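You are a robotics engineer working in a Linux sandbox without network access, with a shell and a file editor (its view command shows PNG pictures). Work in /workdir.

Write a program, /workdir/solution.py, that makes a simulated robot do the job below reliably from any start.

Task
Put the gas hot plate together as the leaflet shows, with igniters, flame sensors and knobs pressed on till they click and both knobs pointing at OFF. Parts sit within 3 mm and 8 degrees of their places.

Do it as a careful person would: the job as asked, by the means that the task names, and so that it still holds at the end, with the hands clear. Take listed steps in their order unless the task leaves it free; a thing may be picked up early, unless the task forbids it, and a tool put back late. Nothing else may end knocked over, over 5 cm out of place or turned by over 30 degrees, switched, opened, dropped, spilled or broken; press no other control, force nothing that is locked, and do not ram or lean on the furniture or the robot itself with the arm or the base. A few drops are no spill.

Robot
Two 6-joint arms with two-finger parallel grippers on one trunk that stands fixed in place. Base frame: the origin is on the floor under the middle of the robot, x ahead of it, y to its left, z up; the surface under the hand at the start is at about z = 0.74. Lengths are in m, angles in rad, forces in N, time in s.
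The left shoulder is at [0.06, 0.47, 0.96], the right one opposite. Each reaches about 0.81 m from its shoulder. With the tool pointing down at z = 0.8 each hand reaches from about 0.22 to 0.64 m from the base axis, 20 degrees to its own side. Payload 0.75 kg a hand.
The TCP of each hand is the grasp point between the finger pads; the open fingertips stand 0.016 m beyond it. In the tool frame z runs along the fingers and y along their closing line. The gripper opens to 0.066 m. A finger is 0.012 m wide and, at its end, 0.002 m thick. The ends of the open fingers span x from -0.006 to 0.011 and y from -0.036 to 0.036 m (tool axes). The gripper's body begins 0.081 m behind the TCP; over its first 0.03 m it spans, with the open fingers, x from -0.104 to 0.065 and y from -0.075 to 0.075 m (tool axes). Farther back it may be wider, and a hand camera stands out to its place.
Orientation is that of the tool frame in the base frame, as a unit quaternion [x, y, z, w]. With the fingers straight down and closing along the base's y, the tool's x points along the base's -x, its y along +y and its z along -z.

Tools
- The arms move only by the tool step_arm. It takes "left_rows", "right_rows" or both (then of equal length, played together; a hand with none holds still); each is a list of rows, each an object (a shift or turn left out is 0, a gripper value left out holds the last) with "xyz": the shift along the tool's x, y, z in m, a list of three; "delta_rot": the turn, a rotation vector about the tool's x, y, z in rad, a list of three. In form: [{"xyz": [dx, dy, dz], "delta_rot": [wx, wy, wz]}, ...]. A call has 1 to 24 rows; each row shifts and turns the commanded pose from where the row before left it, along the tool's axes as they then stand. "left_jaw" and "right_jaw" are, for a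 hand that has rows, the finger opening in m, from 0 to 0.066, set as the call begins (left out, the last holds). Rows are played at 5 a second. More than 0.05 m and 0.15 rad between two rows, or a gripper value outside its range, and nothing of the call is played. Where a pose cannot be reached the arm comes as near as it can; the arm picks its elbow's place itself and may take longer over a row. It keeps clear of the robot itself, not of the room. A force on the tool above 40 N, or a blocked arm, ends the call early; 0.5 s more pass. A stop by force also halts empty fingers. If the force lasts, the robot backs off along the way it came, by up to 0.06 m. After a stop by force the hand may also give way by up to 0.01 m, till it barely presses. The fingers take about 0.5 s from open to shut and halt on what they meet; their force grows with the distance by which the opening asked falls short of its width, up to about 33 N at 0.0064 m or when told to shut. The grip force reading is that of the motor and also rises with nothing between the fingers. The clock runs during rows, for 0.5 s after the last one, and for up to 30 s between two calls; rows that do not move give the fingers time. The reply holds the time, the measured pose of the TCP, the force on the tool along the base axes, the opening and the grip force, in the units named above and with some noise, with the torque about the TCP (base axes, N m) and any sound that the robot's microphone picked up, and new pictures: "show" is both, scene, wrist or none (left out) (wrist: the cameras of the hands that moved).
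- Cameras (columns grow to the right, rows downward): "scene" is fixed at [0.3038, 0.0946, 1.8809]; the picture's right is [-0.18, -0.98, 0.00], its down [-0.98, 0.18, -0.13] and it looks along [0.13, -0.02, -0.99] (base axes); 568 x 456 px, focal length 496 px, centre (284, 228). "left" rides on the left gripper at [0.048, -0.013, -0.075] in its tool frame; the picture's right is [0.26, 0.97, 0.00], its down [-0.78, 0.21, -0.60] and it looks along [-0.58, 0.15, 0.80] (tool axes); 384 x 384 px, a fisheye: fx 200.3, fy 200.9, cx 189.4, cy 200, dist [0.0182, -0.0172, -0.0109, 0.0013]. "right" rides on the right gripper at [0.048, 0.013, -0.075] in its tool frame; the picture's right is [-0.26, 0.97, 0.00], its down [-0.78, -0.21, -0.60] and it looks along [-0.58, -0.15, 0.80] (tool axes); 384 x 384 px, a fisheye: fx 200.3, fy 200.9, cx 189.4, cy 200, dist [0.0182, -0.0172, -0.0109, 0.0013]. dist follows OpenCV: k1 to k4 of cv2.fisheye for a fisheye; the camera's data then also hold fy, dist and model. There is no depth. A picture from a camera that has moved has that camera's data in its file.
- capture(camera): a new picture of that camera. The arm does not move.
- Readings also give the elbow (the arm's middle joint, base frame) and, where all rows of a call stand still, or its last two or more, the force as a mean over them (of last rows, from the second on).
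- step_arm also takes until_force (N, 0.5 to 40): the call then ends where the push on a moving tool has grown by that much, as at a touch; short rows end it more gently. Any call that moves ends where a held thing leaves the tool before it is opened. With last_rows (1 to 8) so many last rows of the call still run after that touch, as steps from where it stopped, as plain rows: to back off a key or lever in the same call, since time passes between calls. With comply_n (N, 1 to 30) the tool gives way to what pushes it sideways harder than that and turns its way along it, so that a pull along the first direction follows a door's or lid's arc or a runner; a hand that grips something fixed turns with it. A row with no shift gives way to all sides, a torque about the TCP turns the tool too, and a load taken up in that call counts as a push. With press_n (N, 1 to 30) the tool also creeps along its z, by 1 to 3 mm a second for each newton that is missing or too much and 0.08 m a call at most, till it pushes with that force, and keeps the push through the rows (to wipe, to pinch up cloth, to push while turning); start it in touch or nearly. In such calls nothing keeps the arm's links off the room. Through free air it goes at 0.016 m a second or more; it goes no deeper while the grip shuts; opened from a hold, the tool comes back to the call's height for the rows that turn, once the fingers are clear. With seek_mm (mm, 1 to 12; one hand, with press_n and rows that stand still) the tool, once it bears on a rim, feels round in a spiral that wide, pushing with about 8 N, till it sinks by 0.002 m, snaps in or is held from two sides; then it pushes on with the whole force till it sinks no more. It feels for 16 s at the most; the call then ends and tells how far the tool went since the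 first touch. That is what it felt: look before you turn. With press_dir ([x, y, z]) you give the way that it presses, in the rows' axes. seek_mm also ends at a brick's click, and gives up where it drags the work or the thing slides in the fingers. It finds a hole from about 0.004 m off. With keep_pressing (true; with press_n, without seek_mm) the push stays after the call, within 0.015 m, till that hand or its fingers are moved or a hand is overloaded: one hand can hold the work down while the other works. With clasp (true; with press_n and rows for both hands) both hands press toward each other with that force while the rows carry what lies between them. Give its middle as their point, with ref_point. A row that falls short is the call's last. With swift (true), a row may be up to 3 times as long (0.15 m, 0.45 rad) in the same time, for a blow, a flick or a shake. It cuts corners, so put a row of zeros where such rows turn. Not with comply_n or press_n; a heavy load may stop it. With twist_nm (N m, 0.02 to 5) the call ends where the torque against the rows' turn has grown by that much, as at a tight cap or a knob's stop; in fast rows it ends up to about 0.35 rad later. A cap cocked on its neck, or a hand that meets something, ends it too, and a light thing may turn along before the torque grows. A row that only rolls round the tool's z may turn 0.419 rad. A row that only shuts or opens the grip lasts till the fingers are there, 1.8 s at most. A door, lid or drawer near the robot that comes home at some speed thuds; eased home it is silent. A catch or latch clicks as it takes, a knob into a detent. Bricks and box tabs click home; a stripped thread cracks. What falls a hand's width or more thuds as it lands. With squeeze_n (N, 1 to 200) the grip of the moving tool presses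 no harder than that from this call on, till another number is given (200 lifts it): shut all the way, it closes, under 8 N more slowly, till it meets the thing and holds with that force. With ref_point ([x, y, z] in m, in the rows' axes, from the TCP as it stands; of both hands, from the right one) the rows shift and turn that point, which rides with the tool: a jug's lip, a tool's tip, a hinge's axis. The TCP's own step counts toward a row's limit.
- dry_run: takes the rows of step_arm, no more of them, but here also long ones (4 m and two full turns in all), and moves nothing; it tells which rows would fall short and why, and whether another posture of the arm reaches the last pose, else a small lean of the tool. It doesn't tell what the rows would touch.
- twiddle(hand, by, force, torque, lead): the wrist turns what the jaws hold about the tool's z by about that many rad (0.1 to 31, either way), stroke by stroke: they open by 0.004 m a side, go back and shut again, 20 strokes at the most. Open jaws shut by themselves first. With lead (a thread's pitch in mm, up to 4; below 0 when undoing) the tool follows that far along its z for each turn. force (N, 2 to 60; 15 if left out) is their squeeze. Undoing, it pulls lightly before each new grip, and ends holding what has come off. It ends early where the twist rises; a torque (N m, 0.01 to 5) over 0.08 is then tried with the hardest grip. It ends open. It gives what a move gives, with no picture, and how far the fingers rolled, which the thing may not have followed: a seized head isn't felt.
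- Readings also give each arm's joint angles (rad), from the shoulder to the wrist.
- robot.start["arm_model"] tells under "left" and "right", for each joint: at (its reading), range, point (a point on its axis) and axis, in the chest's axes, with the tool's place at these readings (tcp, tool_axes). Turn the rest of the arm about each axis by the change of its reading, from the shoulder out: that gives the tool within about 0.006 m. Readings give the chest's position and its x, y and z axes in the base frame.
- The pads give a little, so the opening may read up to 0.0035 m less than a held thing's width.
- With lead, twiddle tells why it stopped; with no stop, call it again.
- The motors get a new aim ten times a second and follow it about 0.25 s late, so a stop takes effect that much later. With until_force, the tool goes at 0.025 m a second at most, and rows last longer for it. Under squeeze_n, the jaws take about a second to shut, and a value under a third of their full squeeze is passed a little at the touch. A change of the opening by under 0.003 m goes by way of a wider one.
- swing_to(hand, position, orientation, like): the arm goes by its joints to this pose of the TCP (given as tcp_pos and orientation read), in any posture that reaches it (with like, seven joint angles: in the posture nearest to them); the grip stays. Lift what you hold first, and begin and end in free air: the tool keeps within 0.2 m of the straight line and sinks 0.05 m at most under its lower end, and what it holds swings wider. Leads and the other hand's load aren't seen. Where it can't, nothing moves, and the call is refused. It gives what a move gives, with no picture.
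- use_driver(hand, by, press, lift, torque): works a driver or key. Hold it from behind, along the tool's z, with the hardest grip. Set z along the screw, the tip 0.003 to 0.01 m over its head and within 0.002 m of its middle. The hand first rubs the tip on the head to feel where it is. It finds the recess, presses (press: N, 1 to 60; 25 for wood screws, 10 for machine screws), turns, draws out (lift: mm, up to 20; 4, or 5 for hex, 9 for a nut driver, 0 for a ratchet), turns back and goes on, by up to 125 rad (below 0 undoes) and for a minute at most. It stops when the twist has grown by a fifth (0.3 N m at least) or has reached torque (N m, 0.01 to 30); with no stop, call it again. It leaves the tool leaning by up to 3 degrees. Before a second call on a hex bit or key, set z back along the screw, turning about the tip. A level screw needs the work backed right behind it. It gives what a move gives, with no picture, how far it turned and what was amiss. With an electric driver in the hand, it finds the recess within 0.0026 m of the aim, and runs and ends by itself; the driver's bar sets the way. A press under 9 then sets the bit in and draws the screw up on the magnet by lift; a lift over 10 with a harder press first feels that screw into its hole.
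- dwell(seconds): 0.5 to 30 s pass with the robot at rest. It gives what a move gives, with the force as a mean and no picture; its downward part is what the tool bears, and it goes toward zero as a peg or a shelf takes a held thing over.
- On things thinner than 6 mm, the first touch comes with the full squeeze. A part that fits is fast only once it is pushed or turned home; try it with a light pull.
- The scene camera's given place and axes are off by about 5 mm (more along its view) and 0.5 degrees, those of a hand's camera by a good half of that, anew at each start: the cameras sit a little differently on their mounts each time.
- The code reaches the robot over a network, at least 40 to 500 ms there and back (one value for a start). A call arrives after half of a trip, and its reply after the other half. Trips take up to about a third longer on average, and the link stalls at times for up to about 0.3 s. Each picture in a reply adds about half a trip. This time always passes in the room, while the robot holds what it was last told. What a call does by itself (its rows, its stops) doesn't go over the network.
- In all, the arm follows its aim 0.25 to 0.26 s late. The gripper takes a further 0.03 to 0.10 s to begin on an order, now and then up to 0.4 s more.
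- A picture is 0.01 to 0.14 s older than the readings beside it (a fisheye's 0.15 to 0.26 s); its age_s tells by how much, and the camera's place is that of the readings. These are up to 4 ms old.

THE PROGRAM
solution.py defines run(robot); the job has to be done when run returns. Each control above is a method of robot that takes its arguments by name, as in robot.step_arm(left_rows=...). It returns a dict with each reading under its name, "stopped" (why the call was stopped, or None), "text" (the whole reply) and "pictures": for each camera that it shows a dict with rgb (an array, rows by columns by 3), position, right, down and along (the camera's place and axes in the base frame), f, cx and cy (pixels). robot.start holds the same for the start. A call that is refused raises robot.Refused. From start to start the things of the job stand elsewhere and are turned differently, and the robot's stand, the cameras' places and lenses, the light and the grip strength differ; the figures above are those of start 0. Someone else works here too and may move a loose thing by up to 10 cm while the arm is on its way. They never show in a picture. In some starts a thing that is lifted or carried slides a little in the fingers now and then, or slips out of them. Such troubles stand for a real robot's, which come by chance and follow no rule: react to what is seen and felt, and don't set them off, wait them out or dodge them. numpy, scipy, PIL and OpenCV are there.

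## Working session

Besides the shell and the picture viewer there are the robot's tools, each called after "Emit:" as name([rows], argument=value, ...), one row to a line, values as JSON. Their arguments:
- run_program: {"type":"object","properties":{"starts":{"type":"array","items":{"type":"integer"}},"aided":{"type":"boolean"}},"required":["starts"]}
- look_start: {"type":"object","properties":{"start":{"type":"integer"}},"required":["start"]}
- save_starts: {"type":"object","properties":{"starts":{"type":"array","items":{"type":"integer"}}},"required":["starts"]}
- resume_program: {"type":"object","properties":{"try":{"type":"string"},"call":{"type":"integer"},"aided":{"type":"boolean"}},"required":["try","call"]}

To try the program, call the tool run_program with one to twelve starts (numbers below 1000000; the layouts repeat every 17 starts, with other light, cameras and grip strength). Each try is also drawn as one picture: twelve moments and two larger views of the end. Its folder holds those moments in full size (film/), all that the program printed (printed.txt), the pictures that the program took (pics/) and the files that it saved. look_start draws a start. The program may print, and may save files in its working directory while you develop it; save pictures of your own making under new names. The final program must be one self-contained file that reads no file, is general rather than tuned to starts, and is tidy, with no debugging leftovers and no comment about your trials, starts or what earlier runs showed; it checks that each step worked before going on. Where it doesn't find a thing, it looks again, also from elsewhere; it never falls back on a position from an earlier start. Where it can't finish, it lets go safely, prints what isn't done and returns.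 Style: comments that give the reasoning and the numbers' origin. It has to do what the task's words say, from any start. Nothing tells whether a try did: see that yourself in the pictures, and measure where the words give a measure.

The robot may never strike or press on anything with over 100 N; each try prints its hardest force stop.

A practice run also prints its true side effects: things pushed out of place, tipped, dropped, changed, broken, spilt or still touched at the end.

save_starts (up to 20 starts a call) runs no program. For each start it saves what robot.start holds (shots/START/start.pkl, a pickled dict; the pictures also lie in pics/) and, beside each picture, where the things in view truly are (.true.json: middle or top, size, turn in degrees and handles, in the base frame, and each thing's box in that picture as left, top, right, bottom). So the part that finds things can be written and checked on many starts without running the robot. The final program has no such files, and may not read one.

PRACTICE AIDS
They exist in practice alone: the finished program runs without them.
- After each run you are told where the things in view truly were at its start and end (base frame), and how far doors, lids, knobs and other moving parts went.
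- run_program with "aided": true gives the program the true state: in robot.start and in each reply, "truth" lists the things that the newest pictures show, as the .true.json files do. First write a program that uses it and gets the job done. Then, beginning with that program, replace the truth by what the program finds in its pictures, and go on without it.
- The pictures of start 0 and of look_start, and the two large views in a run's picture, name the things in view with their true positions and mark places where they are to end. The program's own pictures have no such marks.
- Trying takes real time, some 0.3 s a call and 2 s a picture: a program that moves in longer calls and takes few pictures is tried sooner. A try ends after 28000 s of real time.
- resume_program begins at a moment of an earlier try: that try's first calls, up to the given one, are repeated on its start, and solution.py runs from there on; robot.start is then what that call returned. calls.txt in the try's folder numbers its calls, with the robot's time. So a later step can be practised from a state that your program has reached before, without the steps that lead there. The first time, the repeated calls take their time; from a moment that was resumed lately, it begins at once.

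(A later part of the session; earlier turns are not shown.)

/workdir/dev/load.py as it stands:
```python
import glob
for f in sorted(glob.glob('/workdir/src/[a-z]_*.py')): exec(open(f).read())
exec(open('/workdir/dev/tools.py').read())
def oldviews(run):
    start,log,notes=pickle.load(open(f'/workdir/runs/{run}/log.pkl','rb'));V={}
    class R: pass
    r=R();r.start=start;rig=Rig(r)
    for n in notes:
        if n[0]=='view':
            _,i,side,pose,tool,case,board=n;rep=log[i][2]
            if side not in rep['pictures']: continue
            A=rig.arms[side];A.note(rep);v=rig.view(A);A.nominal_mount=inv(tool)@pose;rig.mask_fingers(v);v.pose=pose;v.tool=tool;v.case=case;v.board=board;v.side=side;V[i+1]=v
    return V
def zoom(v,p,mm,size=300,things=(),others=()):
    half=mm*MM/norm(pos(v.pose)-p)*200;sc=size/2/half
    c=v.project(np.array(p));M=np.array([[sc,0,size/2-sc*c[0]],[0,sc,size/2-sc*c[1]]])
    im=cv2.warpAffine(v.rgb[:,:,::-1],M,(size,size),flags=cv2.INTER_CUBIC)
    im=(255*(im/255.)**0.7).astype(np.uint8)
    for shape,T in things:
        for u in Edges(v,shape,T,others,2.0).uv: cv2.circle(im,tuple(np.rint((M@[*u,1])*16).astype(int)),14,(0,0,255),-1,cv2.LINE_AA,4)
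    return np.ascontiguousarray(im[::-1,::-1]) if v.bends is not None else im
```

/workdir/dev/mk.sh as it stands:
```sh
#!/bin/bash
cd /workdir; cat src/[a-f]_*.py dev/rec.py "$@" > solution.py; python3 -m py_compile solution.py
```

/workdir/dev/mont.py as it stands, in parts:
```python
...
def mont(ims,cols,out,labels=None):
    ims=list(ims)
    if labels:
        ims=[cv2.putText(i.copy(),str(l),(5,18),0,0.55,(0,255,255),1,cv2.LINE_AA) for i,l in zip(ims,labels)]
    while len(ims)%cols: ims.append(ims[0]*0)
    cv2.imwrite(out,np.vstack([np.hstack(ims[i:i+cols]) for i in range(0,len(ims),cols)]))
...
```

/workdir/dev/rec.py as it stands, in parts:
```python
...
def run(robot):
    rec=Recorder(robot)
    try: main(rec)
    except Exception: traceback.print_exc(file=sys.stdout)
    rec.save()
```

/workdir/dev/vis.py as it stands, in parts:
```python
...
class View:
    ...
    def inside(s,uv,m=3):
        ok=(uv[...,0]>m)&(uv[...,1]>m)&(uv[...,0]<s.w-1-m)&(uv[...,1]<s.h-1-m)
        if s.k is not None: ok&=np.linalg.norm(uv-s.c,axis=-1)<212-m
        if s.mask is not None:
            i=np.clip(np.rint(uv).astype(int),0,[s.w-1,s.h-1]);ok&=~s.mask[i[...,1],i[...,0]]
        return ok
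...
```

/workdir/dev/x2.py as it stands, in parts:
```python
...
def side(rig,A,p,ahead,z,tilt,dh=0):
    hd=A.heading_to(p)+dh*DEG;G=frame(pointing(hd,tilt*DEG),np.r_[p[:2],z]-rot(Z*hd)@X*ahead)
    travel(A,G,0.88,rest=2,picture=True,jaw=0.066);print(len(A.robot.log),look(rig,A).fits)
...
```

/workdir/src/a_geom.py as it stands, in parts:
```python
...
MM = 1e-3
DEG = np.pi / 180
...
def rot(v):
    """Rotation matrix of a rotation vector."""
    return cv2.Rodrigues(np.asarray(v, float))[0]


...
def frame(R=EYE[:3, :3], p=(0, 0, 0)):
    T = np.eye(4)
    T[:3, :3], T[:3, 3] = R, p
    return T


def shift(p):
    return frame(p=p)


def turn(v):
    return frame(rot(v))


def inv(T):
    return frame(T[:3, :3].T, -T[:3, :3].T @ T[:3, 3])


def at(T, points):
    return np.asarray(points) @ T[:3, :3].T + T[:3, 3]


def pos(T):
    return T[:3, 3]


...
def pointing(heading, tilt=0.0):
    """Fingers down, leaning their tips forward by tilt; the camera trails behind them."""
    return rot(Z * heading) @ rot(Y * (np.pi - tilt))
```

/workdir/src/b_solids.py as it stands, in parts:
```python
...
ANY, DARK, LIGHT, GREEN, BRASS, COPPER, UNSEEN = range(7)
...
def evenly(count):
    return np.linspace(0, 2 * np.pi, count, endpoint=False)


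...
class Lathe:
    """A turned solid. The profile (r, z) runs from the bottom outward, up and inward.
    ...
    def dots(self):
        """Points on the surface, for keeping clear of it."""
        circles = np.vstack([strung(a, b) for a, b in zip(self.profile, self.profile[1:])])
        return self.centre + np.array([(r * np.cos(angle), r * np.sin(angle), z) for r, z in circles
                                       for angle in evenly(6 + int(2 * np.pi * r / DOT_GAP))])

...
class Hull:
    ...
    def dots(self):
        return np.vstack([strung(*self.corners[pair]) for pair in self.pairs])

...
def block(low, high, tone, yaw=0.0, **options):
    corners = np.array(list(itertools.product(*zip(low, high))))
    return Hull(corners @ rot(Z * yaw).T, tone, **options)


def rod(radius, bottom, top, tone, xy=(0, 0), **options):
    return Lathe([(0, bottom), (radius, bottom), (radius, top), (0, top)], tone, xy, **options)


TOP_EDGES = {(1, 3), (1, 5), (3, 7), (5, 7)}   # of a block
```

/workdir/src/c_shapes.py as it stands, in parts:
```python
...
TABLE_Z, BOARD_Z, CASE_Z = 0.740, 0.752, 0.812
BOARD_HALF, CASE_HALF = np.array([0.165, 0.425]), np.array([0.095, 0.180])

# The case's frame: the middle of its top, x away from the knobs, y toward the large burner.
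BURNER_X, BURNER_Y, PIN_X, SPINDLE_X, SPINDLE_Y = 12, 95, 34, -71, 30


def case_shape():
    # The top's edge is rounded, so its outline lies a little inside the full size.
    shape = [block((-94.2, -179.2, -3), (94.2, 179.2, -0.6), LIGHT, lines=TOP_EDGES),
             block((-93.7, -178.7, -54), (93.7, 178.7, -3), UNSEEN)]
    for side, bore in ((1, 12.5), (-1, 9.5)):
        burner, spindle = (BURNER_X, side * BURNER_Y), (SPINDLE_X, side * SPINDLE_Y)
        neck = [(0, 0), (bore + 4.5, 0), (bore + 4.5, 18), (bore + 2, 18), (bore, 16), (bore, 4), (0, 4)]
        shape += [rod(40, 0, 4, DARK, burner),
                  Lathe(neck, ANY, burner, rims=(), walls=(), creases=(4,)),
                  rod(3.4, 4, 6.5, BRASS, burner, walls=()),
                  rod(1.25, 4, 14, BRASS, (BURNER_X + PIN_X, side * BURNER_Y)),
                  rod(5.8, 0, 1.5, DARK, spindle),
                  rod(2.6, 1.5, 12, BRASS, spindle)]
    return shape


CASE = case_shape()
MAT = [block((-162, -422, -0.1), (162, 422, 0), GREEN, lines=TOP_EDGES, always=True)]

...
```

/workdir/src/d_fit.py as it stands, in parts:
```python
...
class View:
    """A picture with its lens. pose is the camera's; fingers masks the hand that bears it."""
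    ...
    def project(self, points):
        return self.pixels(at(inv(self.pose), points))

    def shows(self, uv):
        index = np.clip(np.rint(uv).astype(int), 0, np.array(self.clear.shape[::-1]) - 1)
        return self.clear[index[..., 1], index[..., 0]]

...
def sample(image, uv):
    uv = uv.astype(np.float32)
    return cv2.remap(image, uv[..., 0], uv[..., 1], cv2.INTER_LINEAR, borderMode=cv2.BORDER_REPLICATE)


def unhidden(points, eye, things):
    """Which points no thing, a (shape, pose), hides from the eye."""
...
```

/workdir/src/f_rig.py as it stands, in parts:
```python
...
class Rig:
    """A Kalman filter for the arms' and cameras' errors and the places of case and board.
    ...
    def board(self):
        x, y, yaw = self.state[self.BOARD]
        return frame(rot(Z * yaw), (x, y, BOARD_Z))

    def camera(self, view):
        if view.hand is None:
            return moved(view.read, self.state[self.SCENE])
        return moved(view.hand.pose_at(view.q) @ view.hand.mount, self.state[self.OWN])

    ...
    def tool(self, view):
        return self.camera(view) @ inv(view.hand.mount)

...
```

View /workdir/tmp/m.png

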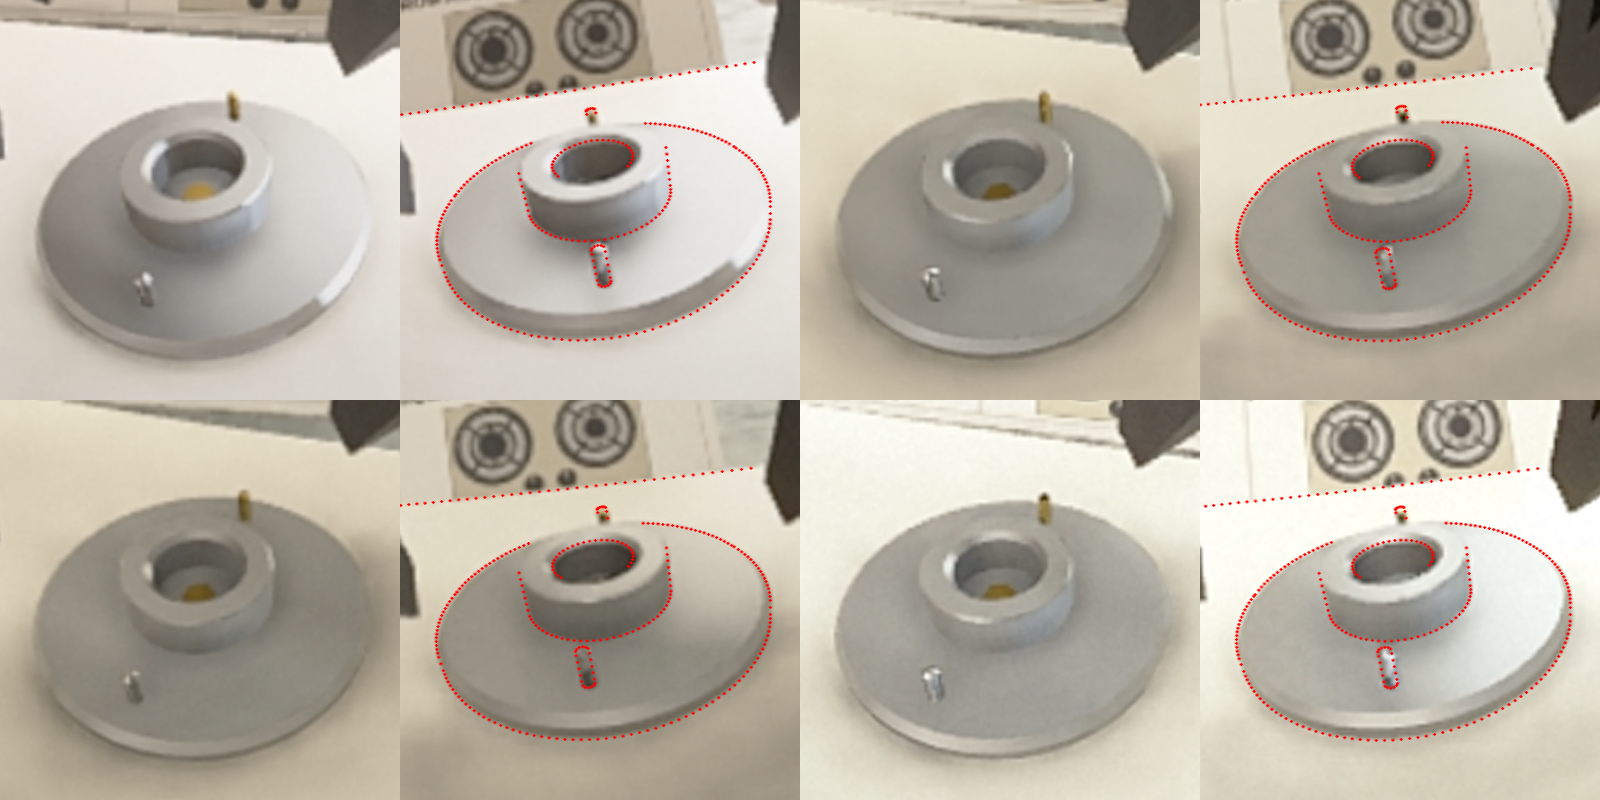

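```bash
cd /workdir && python3 - <<'EOF'
p='src/c_shapes.py';s=open(p).read()
a=s.index("# The case's frame");b=s.index("CASE = case_shape()")
s=s[:a]+'''# The case's frame: the middle of its top, x away from the knobs, y toward the large burner.
BURNERS = np.array([(12, 95), (12, -95)])
PINS = np.array([(33.5, 0), (30.5, 0)])     # ahead of and behind each burner's middle
SPINDLES = np.array([(-71, 30), (-71, -30)])


def case_shape():
    # The top's edge is rounded, so its outline lies a little inside the full size.
    shape = [block((-94.2, -179.2, -3), (94.2, 179.2, -0.6), LIGHT, lines=TOP_EDGES),
             block((-93.7, -178.7, -54), (93.7, 178.7, -3), UNSEEN)]
    for burner, pin, spindle, bore in zip(BURNERS, PINS, SPINDLES, (12.2, 9.3)):
        neck = [(0, 6), (17, 6), (17, 18), (bore + 2, 18), (bore, 16), (bore, 6), (0, 6)]
        shape += [Lathe([(0, 0), (39.9, 0), (39.9, 4), (38.5, 5.5), (0, 5.5)], DARK, burner),
                  Lathe(neck, ANY, burner, rims=(1,), walls=(1,), creases=(4,)),
                  rod(3.4, 5.5, 6.8, BRASS, burner, walls=(), rims=(2,)),
                  rod(1.25, 5.5, 14, BRASS, burner + pin),
                  rod(5.8, 0, 1.5, DARK, spindle),
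                  rod(2.6, 1.5, 11.7, BRASS, spindle)]
    return shape


'''+s[b:]
open(p,'w').write(s)
EOF
cat > src/cc_parts.py <<'EOF'


# ---------------------------------------------------------------- parts
# A part's frame: the middle of its foot, z up, x along a knob's pointer.

PAD = np.array([4, 0, 11]) * MM    # the middle of the patch with which the fingertips touch
TILTS = (-40, -30, -20, -10, 0, 10, 20, 25, 30, 35, 40, 45, 50)


class Hold:
    """A way to pinch a part: the tool's pose in the part's frame and the width between the pads."""

    def __init__(self, point, width, tilt, heading=0, roll=0):
        axes = rot(Z * heading * DEG) @ rot(X * roll * DEG) @ pointing(0.0, tilt * DEG)
        self.pose, self.width = frame(axes, np.array(point) * MM) @ shift(-PAD), width * MM
        self.tilt = tilt * DEG


class Kind:
    """A sort of part. It looks the same after each of its turns about its axis."""

    def __init__(self, name, shape, tone, seats, rise, holds, turns=24, click=0):
        self.name, self.shape, self.tone, self.holds = name, shape, tone, holds
        self.seats = [shift(np.array(seat) * MM) for seat in seats]     # in the case's frame
        self.rise = rise * MM      # how far above its seat it first meets its guide
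        self.click = click         # the push in N that snaps it on
        self.turns = [turn(Z * angle) for angle in evenly(turns)]
        self.dots = np.vstack([solid.dots() for solid in shape])
        self.radius, self.height = np.hypot(*self.dots[:, :2].T).max(), self.dots[:, 2].max()
        self.middle = Z * self.height / 2


def at_height(places, z):
    return [(x, y, z) for x, y in places]


def pin_holds(z):
    # The steep tilts are for one that lies on its side.
    return [Hold((0, 0, z), 9.6, tilt) for tilt in (*TILTS, 55, 70, 90)]


def head(name, burner, radius, stem):
    top = [(0, 10), (radius, 10), (radius, 24), (12.1, 24), (10.6, 22.5), (10.6, 17), (0, 17)]
    shape = [Lathe(top, BRASS, rims=(1, 2), walls=(1,), creases=(3,)), rod(stem, 0, 10, ANY, rims=(1,))]
    return Kind(name, shape, BRASS, [(*burner, 8)], 10, [Hold((0, 0, 19), 2 * radius, tilt) for tilt in TILTS])


def cap(name, burner, radius):
    top = [(0, 6), (radius, 6), (radius, 13.5), (radius - 1.5, 15), (0, 15)]
    shape = [Lathe(top, DARK), rod(10, 0, 6, DARK, rims=(1,))]
    return Kind(name, shape, DARK, [(*burner, 26)], 6, [Hold((0, 0, 12.5), 2 * radius, tilt) for tilt in TILTS])


IGNITER = Kind('igniter', [rod(4.8, 0, 20.5, ANY), rod(1.2, 20.5, 28, UNSEEN, rims=(), walls=())],
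               LIGHT, at_height(BURNERS - PINS, 6.5), 8, pin_holds(14), click=10)
SENSOR = Kind('flame sensor', [rod(4.6, 0, 15.5, COPPER), rod(2.3, 15.5, 27, ANY)],
              COPPER, at_height(BURNERS + PINS, 6.5), 8, pin_holds(12), click=10)

# The ring is pinched by its wall, which flares by 15 degrees.
DISH = [(42, 0), (60.3, 0), (64, 14), (62.5, 14), (59, 1.5), (44, 1.5), (44, 3.7), (42, 3.7), (42, 0), (60.3, 0)]
RING = Kind('drip ring', [Lathe(DISH, ANY, rims=(2, 7, 8), walls=(), creases=(2,))], ANY, at_height(BURNERS, 0), 6,
            [Hold((0, side * 62.2, 10), 1.5, tilt, roll=-side * 15) for side in (1, -1) for tilt in TILTS])

HEADS = head('large head', BURNERS[0], 27, 12), head('small head', BURNERS[1], 21, 9)
CAPS = cap('large cap', BURNERS[0], 28), cap('small cap', BURNERS[1], 22)

# The grate is pinched by the inner end of an arm, the place nearest to its weight.
HOOP = [(68.7, 0), (74, 0), (74, 6.5), (68.7, 6.5), (68.7, 0), (74, 0)]
GRATE = Kind('grate', [Lathe(HOOP, DARK, walls=())]
             + [block(low, high, DARK, yaw) for yaw in evenly(4) + np.pi / 4
                for low, high in (((68.8, -2.4, 6.5), (74, 2.4, 42.4)), ((31, -2.3, 42.4), (74, 2.3, 54)))],
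             DARK, at_height(BURNERS, 0), 14,
             [Hold((27, 27, 49), 4.6, tilt, heading) for heading in (45, 225) for tilt in TILTS], turns=4)

# The knob is pinched by the sides or the ends of its bar. OFF lies along the case's x.
KNOB = Kind('knob', [rod(18, 0, 5.2, DARK), block((-15.6, -4.5, 5.2), (15.6, 4.5, 23), DARK),
                     block((3, -2, 23), (15.4, 2, 23.3), LIGHT, lines=TOP_EDGES, always=True)],
            DARK, at_height(SPINDLES, 2), 10,
            [Hold((0, 0, 14), width, tilt, heading) for tilt in TILTS
             for heading, width in ((0, 9), (180, 9), (90, 31), (270, 31))], turns=1, click=12)

LEAFLET_ORDER = (IGNITER, SENSOR, RING, *HEADS, *CAPS, GRATE, KNOB)
EOF
sed -i 's#src/\[a-f\]_\*.py#src/[a-z]*_*.py#' dev/mk.sh; sed -i 's#src/\[a-z\]_\*.py#src/[a-z]*_*.py#' dev/load.py; mv src/cc_parts.py src/c2_parts.py; mv src/c_shapes.py src/c1_shapes.py; ls src
cat >> dev/load.py <<'EOF'
def survey_views(run):
    start,log,notes=pickle.load(open(f'/workdir/runs/{run}/log.pkl','rb'));V=oldviews(run)
    class R: pass
    r=R();r.start=start;rig=Rig(r);s=[n for n in notes if n[0]=='snap'][-1][2];rig.state[:]=s['state'];rig.cov[:]=s['cov']
    vs=[v for k,v in sorted(V.items()) if v.tool[2,3]>0.9]
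    for v in vs: v.pose=rig.board@inv(v.board)@v.pose
    sc=View([l for l in log if l[0]=='capture'][0][2]['pictures']['scene']);sc.pose=rig.camera(sc)
    return rig,vs+[sc],start['truth']
EOF
cat > src/g_find.py <<'EOF'


# ---------------------------------------------------------------- finding things

def grid(low, high, pitch, z=0.0):
    x, y = np.meshgrid(np.arange(low[0], high[0], pitch), np.arange(low[1], high[1], pitch), indexing='ij')
    return np.dstack([x, y, np.full_like(x, z)])


def log_colours(view, points):
    """In logarithms, differences between places don't depend on exposure or colour cast."""
    uv = view.project(points)
    return np.log(sample(view.rgb.astype(np.float32), uv) + 8), view.shows(uv)


def beyond(points, pose, half):
    """How far points lie outside a rectangle, seen from above; below zero inside."""
    return (np.abs(at(inv(pose), points)[..., :2]) - half).max(-1)


def floor_under(points, rig):
    return np.select([beyond(points, rig.case, CASE_HALF) < 0, beyond(points, rig.board, BOARD_HALF) < 0],
                     [CASE_Z, BOARD_Z], TABLE_Z)


class Overview:
    """Views blended into one picture from above, sharp for what is some height over its floor."""

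    PITCH = 2 * MM

    def __init__(self, rig, views, height):
        self.points = at(rig.board, grid((-0.27, -0.58), (0.30, 0.58), self.PITCH))
        floor = floor_under(self.points, rig)
        self.points[..., 2] = floor + height
        total, self.weight = np.zeros(self.points.shape, np.float32), np.full(floor.shape, 1e-6, np.float32)
        for view in views:
            colours, seen = log_colours(view, self.points)
            seen[seen] = unhidden(self.points[seen], pos(view.pose), [(CASE[:2], rig.case)])
            mat = seen & (floor == BOARD_Z)
            if mat.sum() > 500:
                # Near, steep views count most; each fades out toward its borders.
                sight = pos(view.pose) - self.points
                sharpness = view.focal[0] * MM * sight[..., 2] / (sight * sight).sum(-1)
                fade = cv2.distanceTransform(seen.astype(np.uint8), cv2.DIST_L2, 3).clip(0, 8) / 8
                weight = (fade ** 2 * sharpness ** 3).astype(np.float32)
                total += (colours - np.median(colours[mat], 0)) * weight[..., None]
                self.weight += weight
        self.image = total / self.weight[..., None]
EOF
cat > tmp/z.py <<'EOF'
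exec(open('dev/load.py').read())
ims=[]
for s in (0,1,6,7,8,16):
    rig,vs,truth=survey_views(f'012_start{s}');t=time.time();o=Overview(rig,vs,0.012);print(time.time()-t)
    im=np.clip(np.exp(o.image)*[80,110,95],0,255).astype(np.uint8)[::-1,::-1,::-1];ims.append(cv2.resize(im,None,fx=1.6,fy=1.6,interpolation=cv2.INTER_CUBIC))
mont(ims,2,'tmp/m.png')
EOF
python3 tmp/z.py
```

```text
a_geom.py
b_solids.py
c1_shapes.py
c2_parts.py
d_fit.py
e_arm.py
f_rig.py
0.4297914505004883
0.28701090812683105
0.29917287826538086
0.277240514755249
0.2818644046783447
0.3082461357116699
```

View /workdir/tmp/m.png

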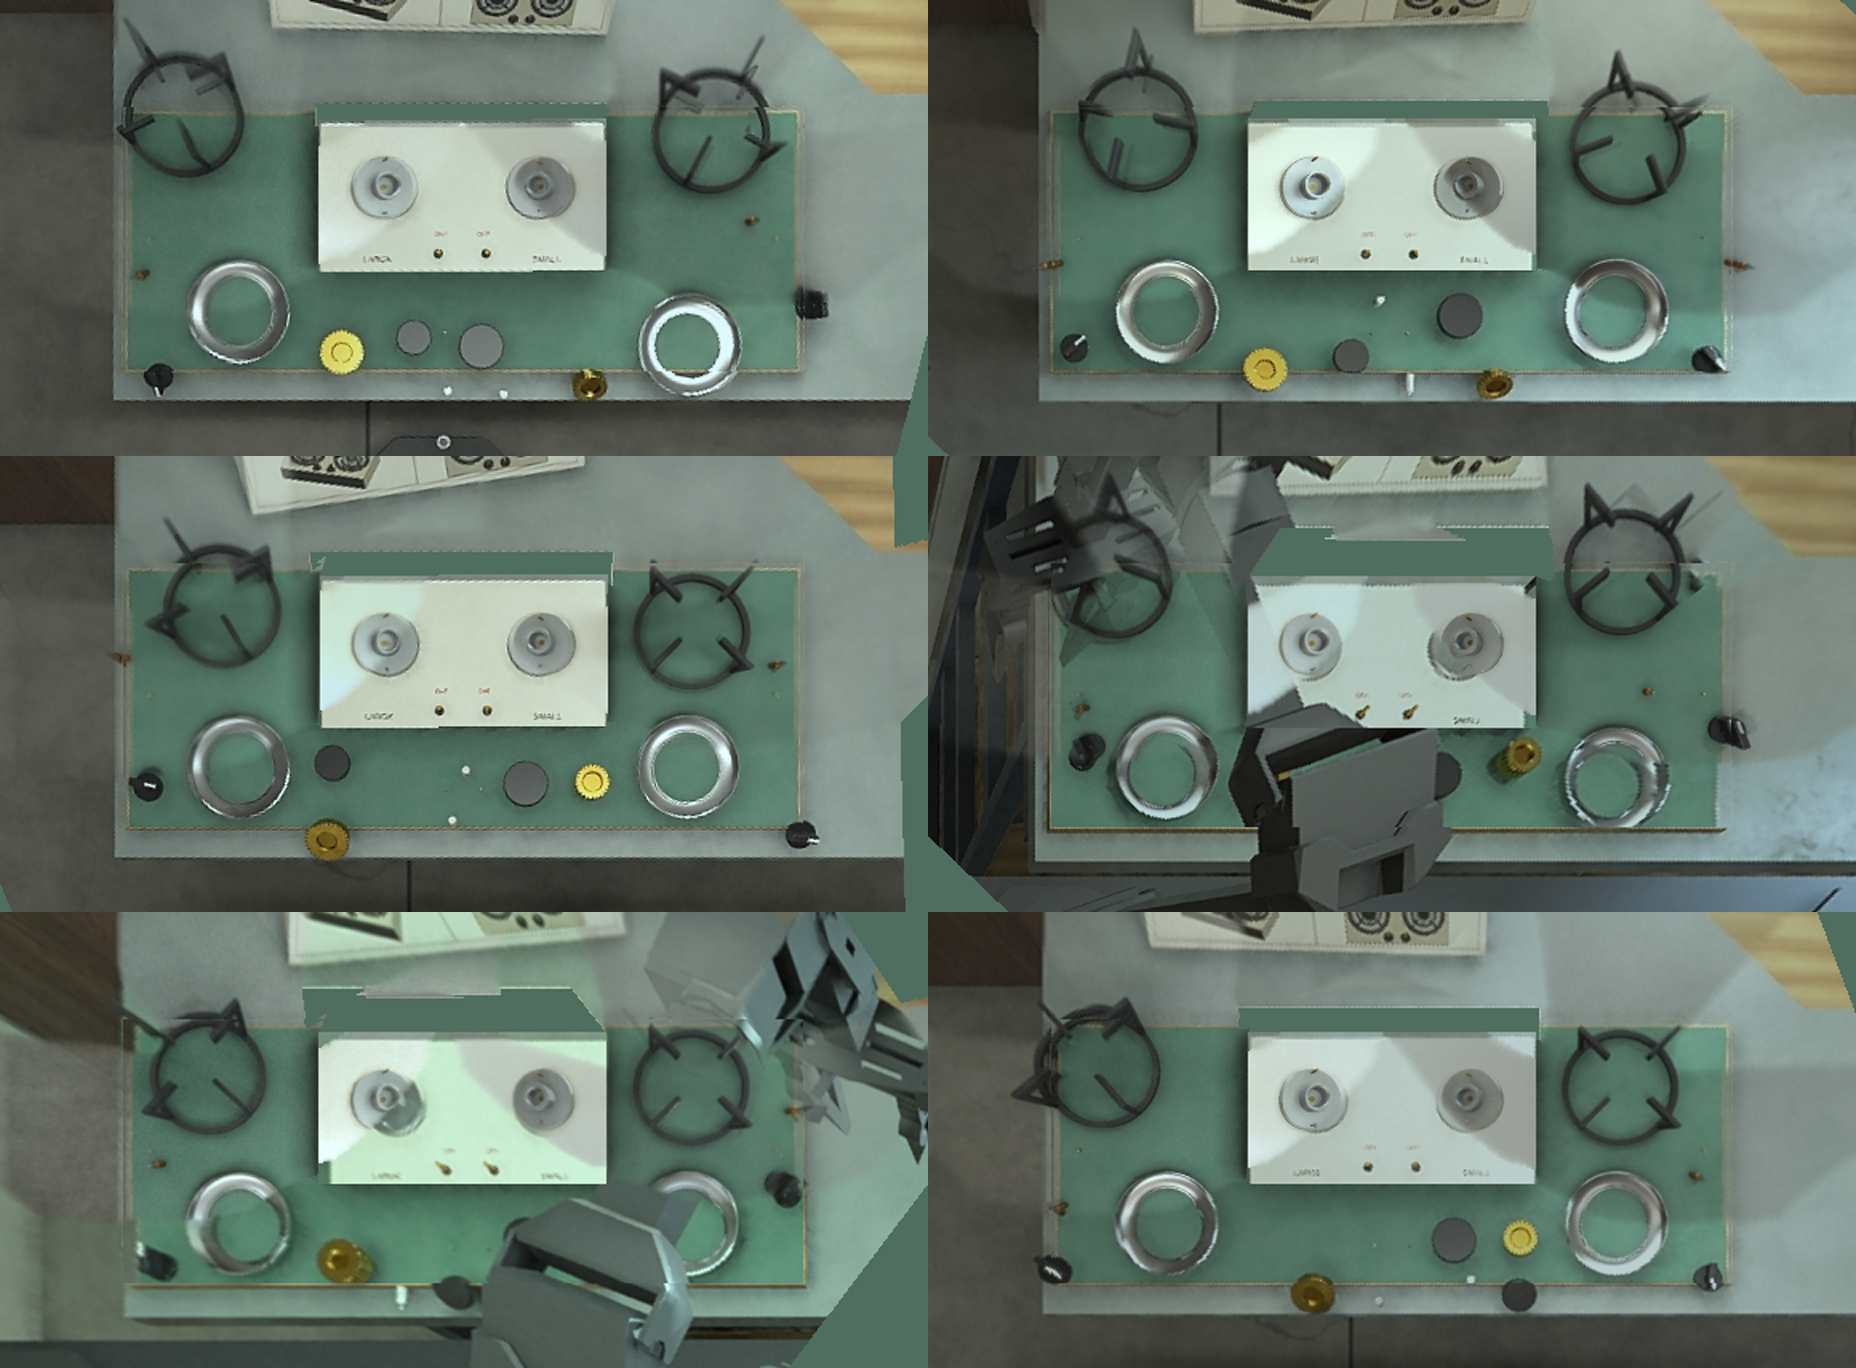

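```bash
cd /workdir && python3 - <<'EOF'
p='dev/load.py';s=open(p).read()
s=s.replace("""    for n in notes:
        if n[0]=='view':
            _,i,side,pose,tool,case,board=n;rep=log[i][2]
""","""    order=[i for i,l in enumerate(log) if l[0]=='step_arm' and l[2]['pictures']]
    for n in notes:
        if n[0]=='view':
            _,i,side,pose,tool,case,board=n
            if run.startswith('012'): i=order.pop(0)
            rep=log[i][2]
""")
open(p,'w').write(s)
p='src/g_find.py';s=open(p).read()
s=s.replace("weight = (fade ** 2 * sharpness ** 3).astype(np.float32)","weight = (fade ** 2 * sharpness ** 3 * (1 if view.hand else 0.1)).astype(np.float32)")
open(p,'w').write(s)
EOF
sed -i 's/(0,1,6,7,8,16)/(0,3,10,7,8,13)/' tmp/z.py; python3 tmp/z.py
```

```text
1.2747433185577393
1.0088574886322021
1.0952489376068115
0.9281713962554932
1.0923302173614502
0.9441361427307129
```

View /workdir/tmp/m.png

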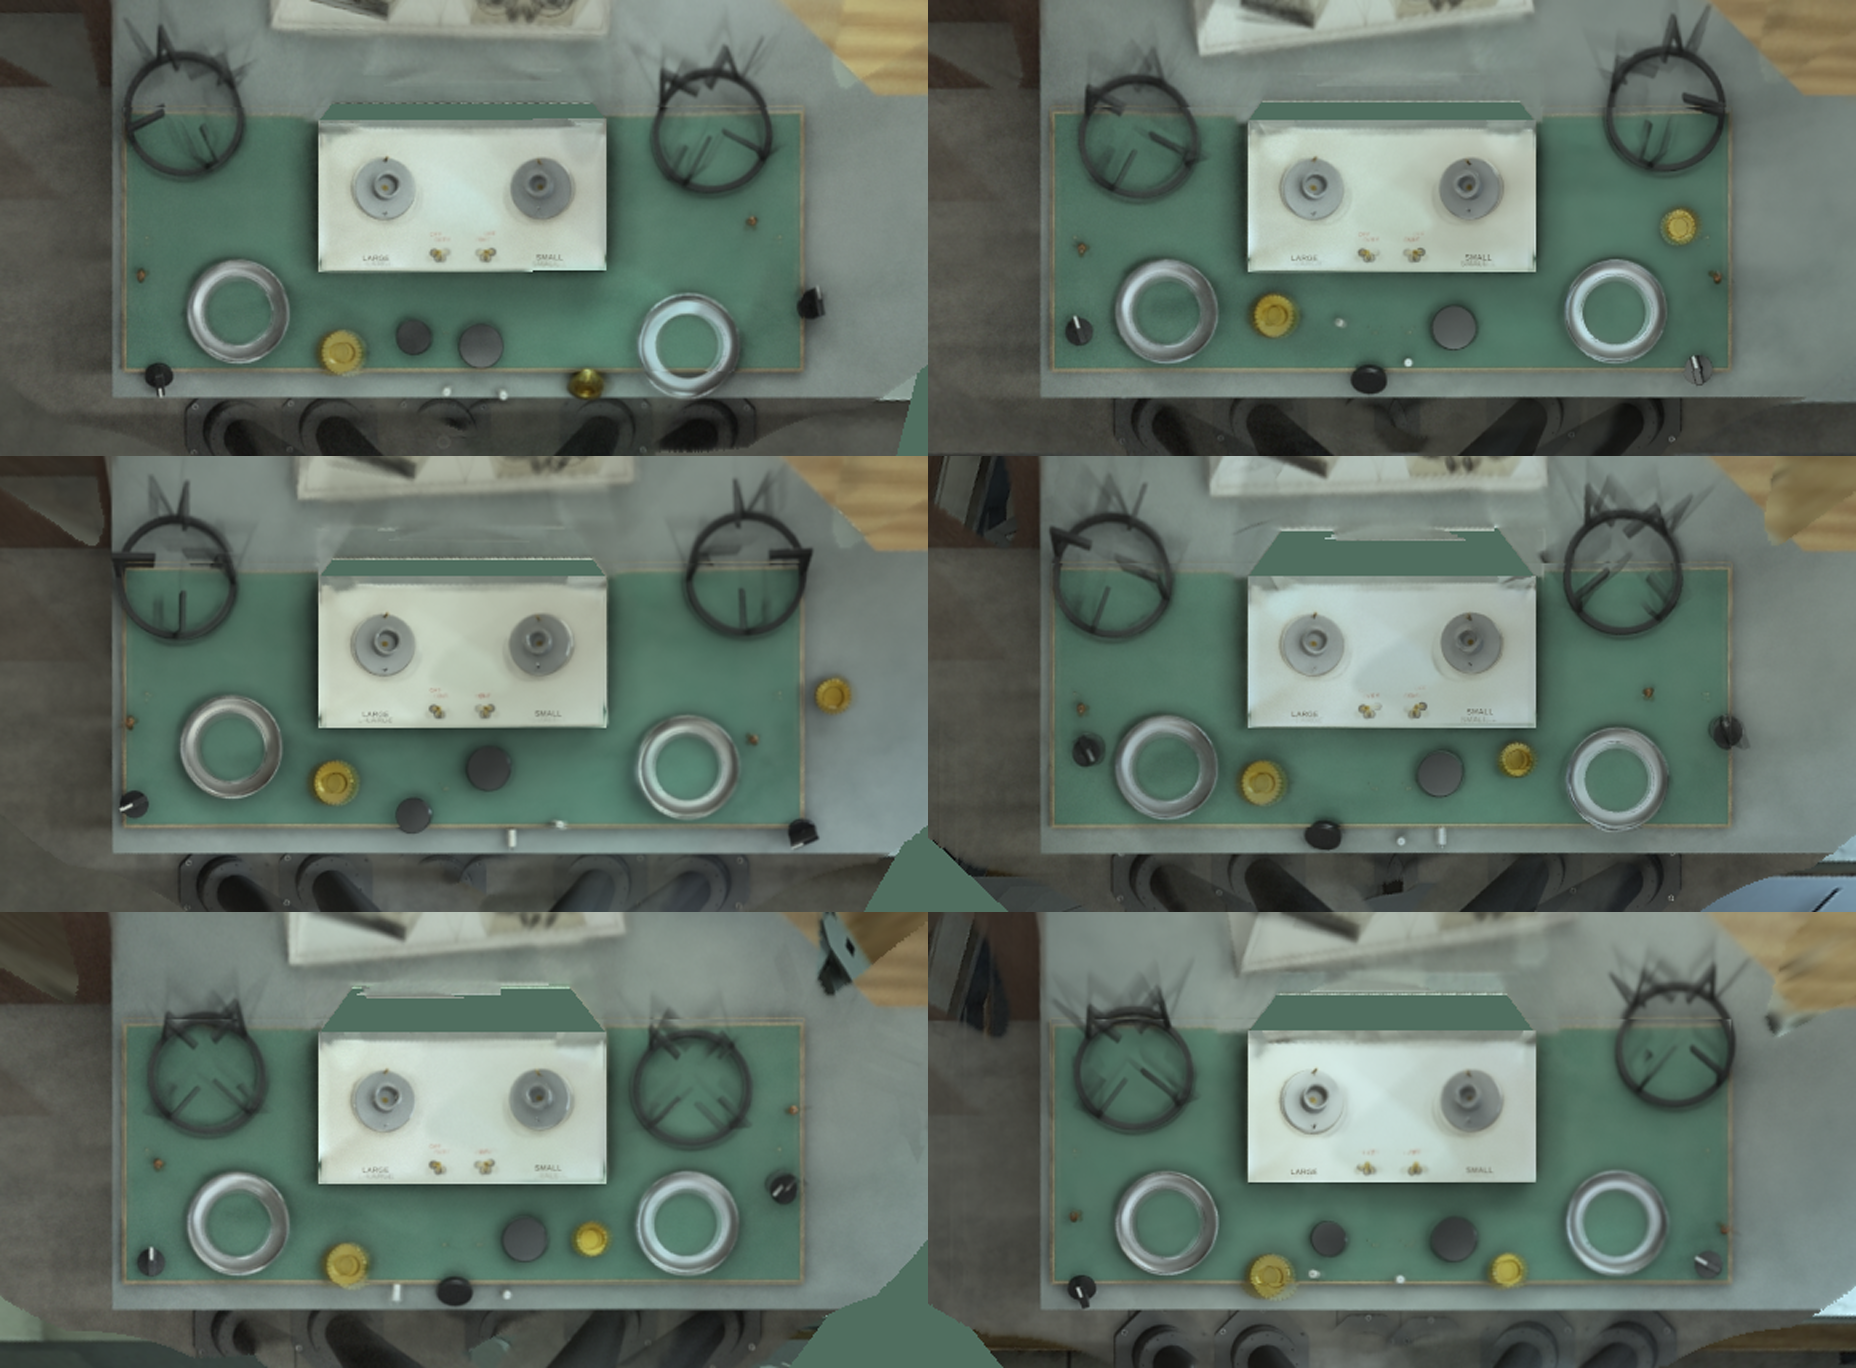

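```bash
cd /workdir && python3 - <<'EOF'
import cv2,glob,sys,json
sys.path.insert(0,'dev');from mont import mont
fs=[sorted(glob.glob(f'runs/012_start{s}/pics/*scene.png'))[-1] for s in (0,3,7,8,13,16)]
mont([((cv2.imread(f)/255.)**0.6*255).astype('uint8') for f in fs],3,'tmp/m.png',fs)
for f in fs: d=json.load(open(f[:-3]+'json'));print(d['position'] if 'position' in d else d)
EOF
```

```text
[0.3038, 0.0946, 1.8809]
[0.0543, 0.0846, 2.2584]
[-0.3192, 0.7941, 1.7187]
[-0.2137, -0.7574, 1.7016]
[-0.0677, 0.7766, 1.8213]
[0.1417, -0.1162, 1.8208]
```

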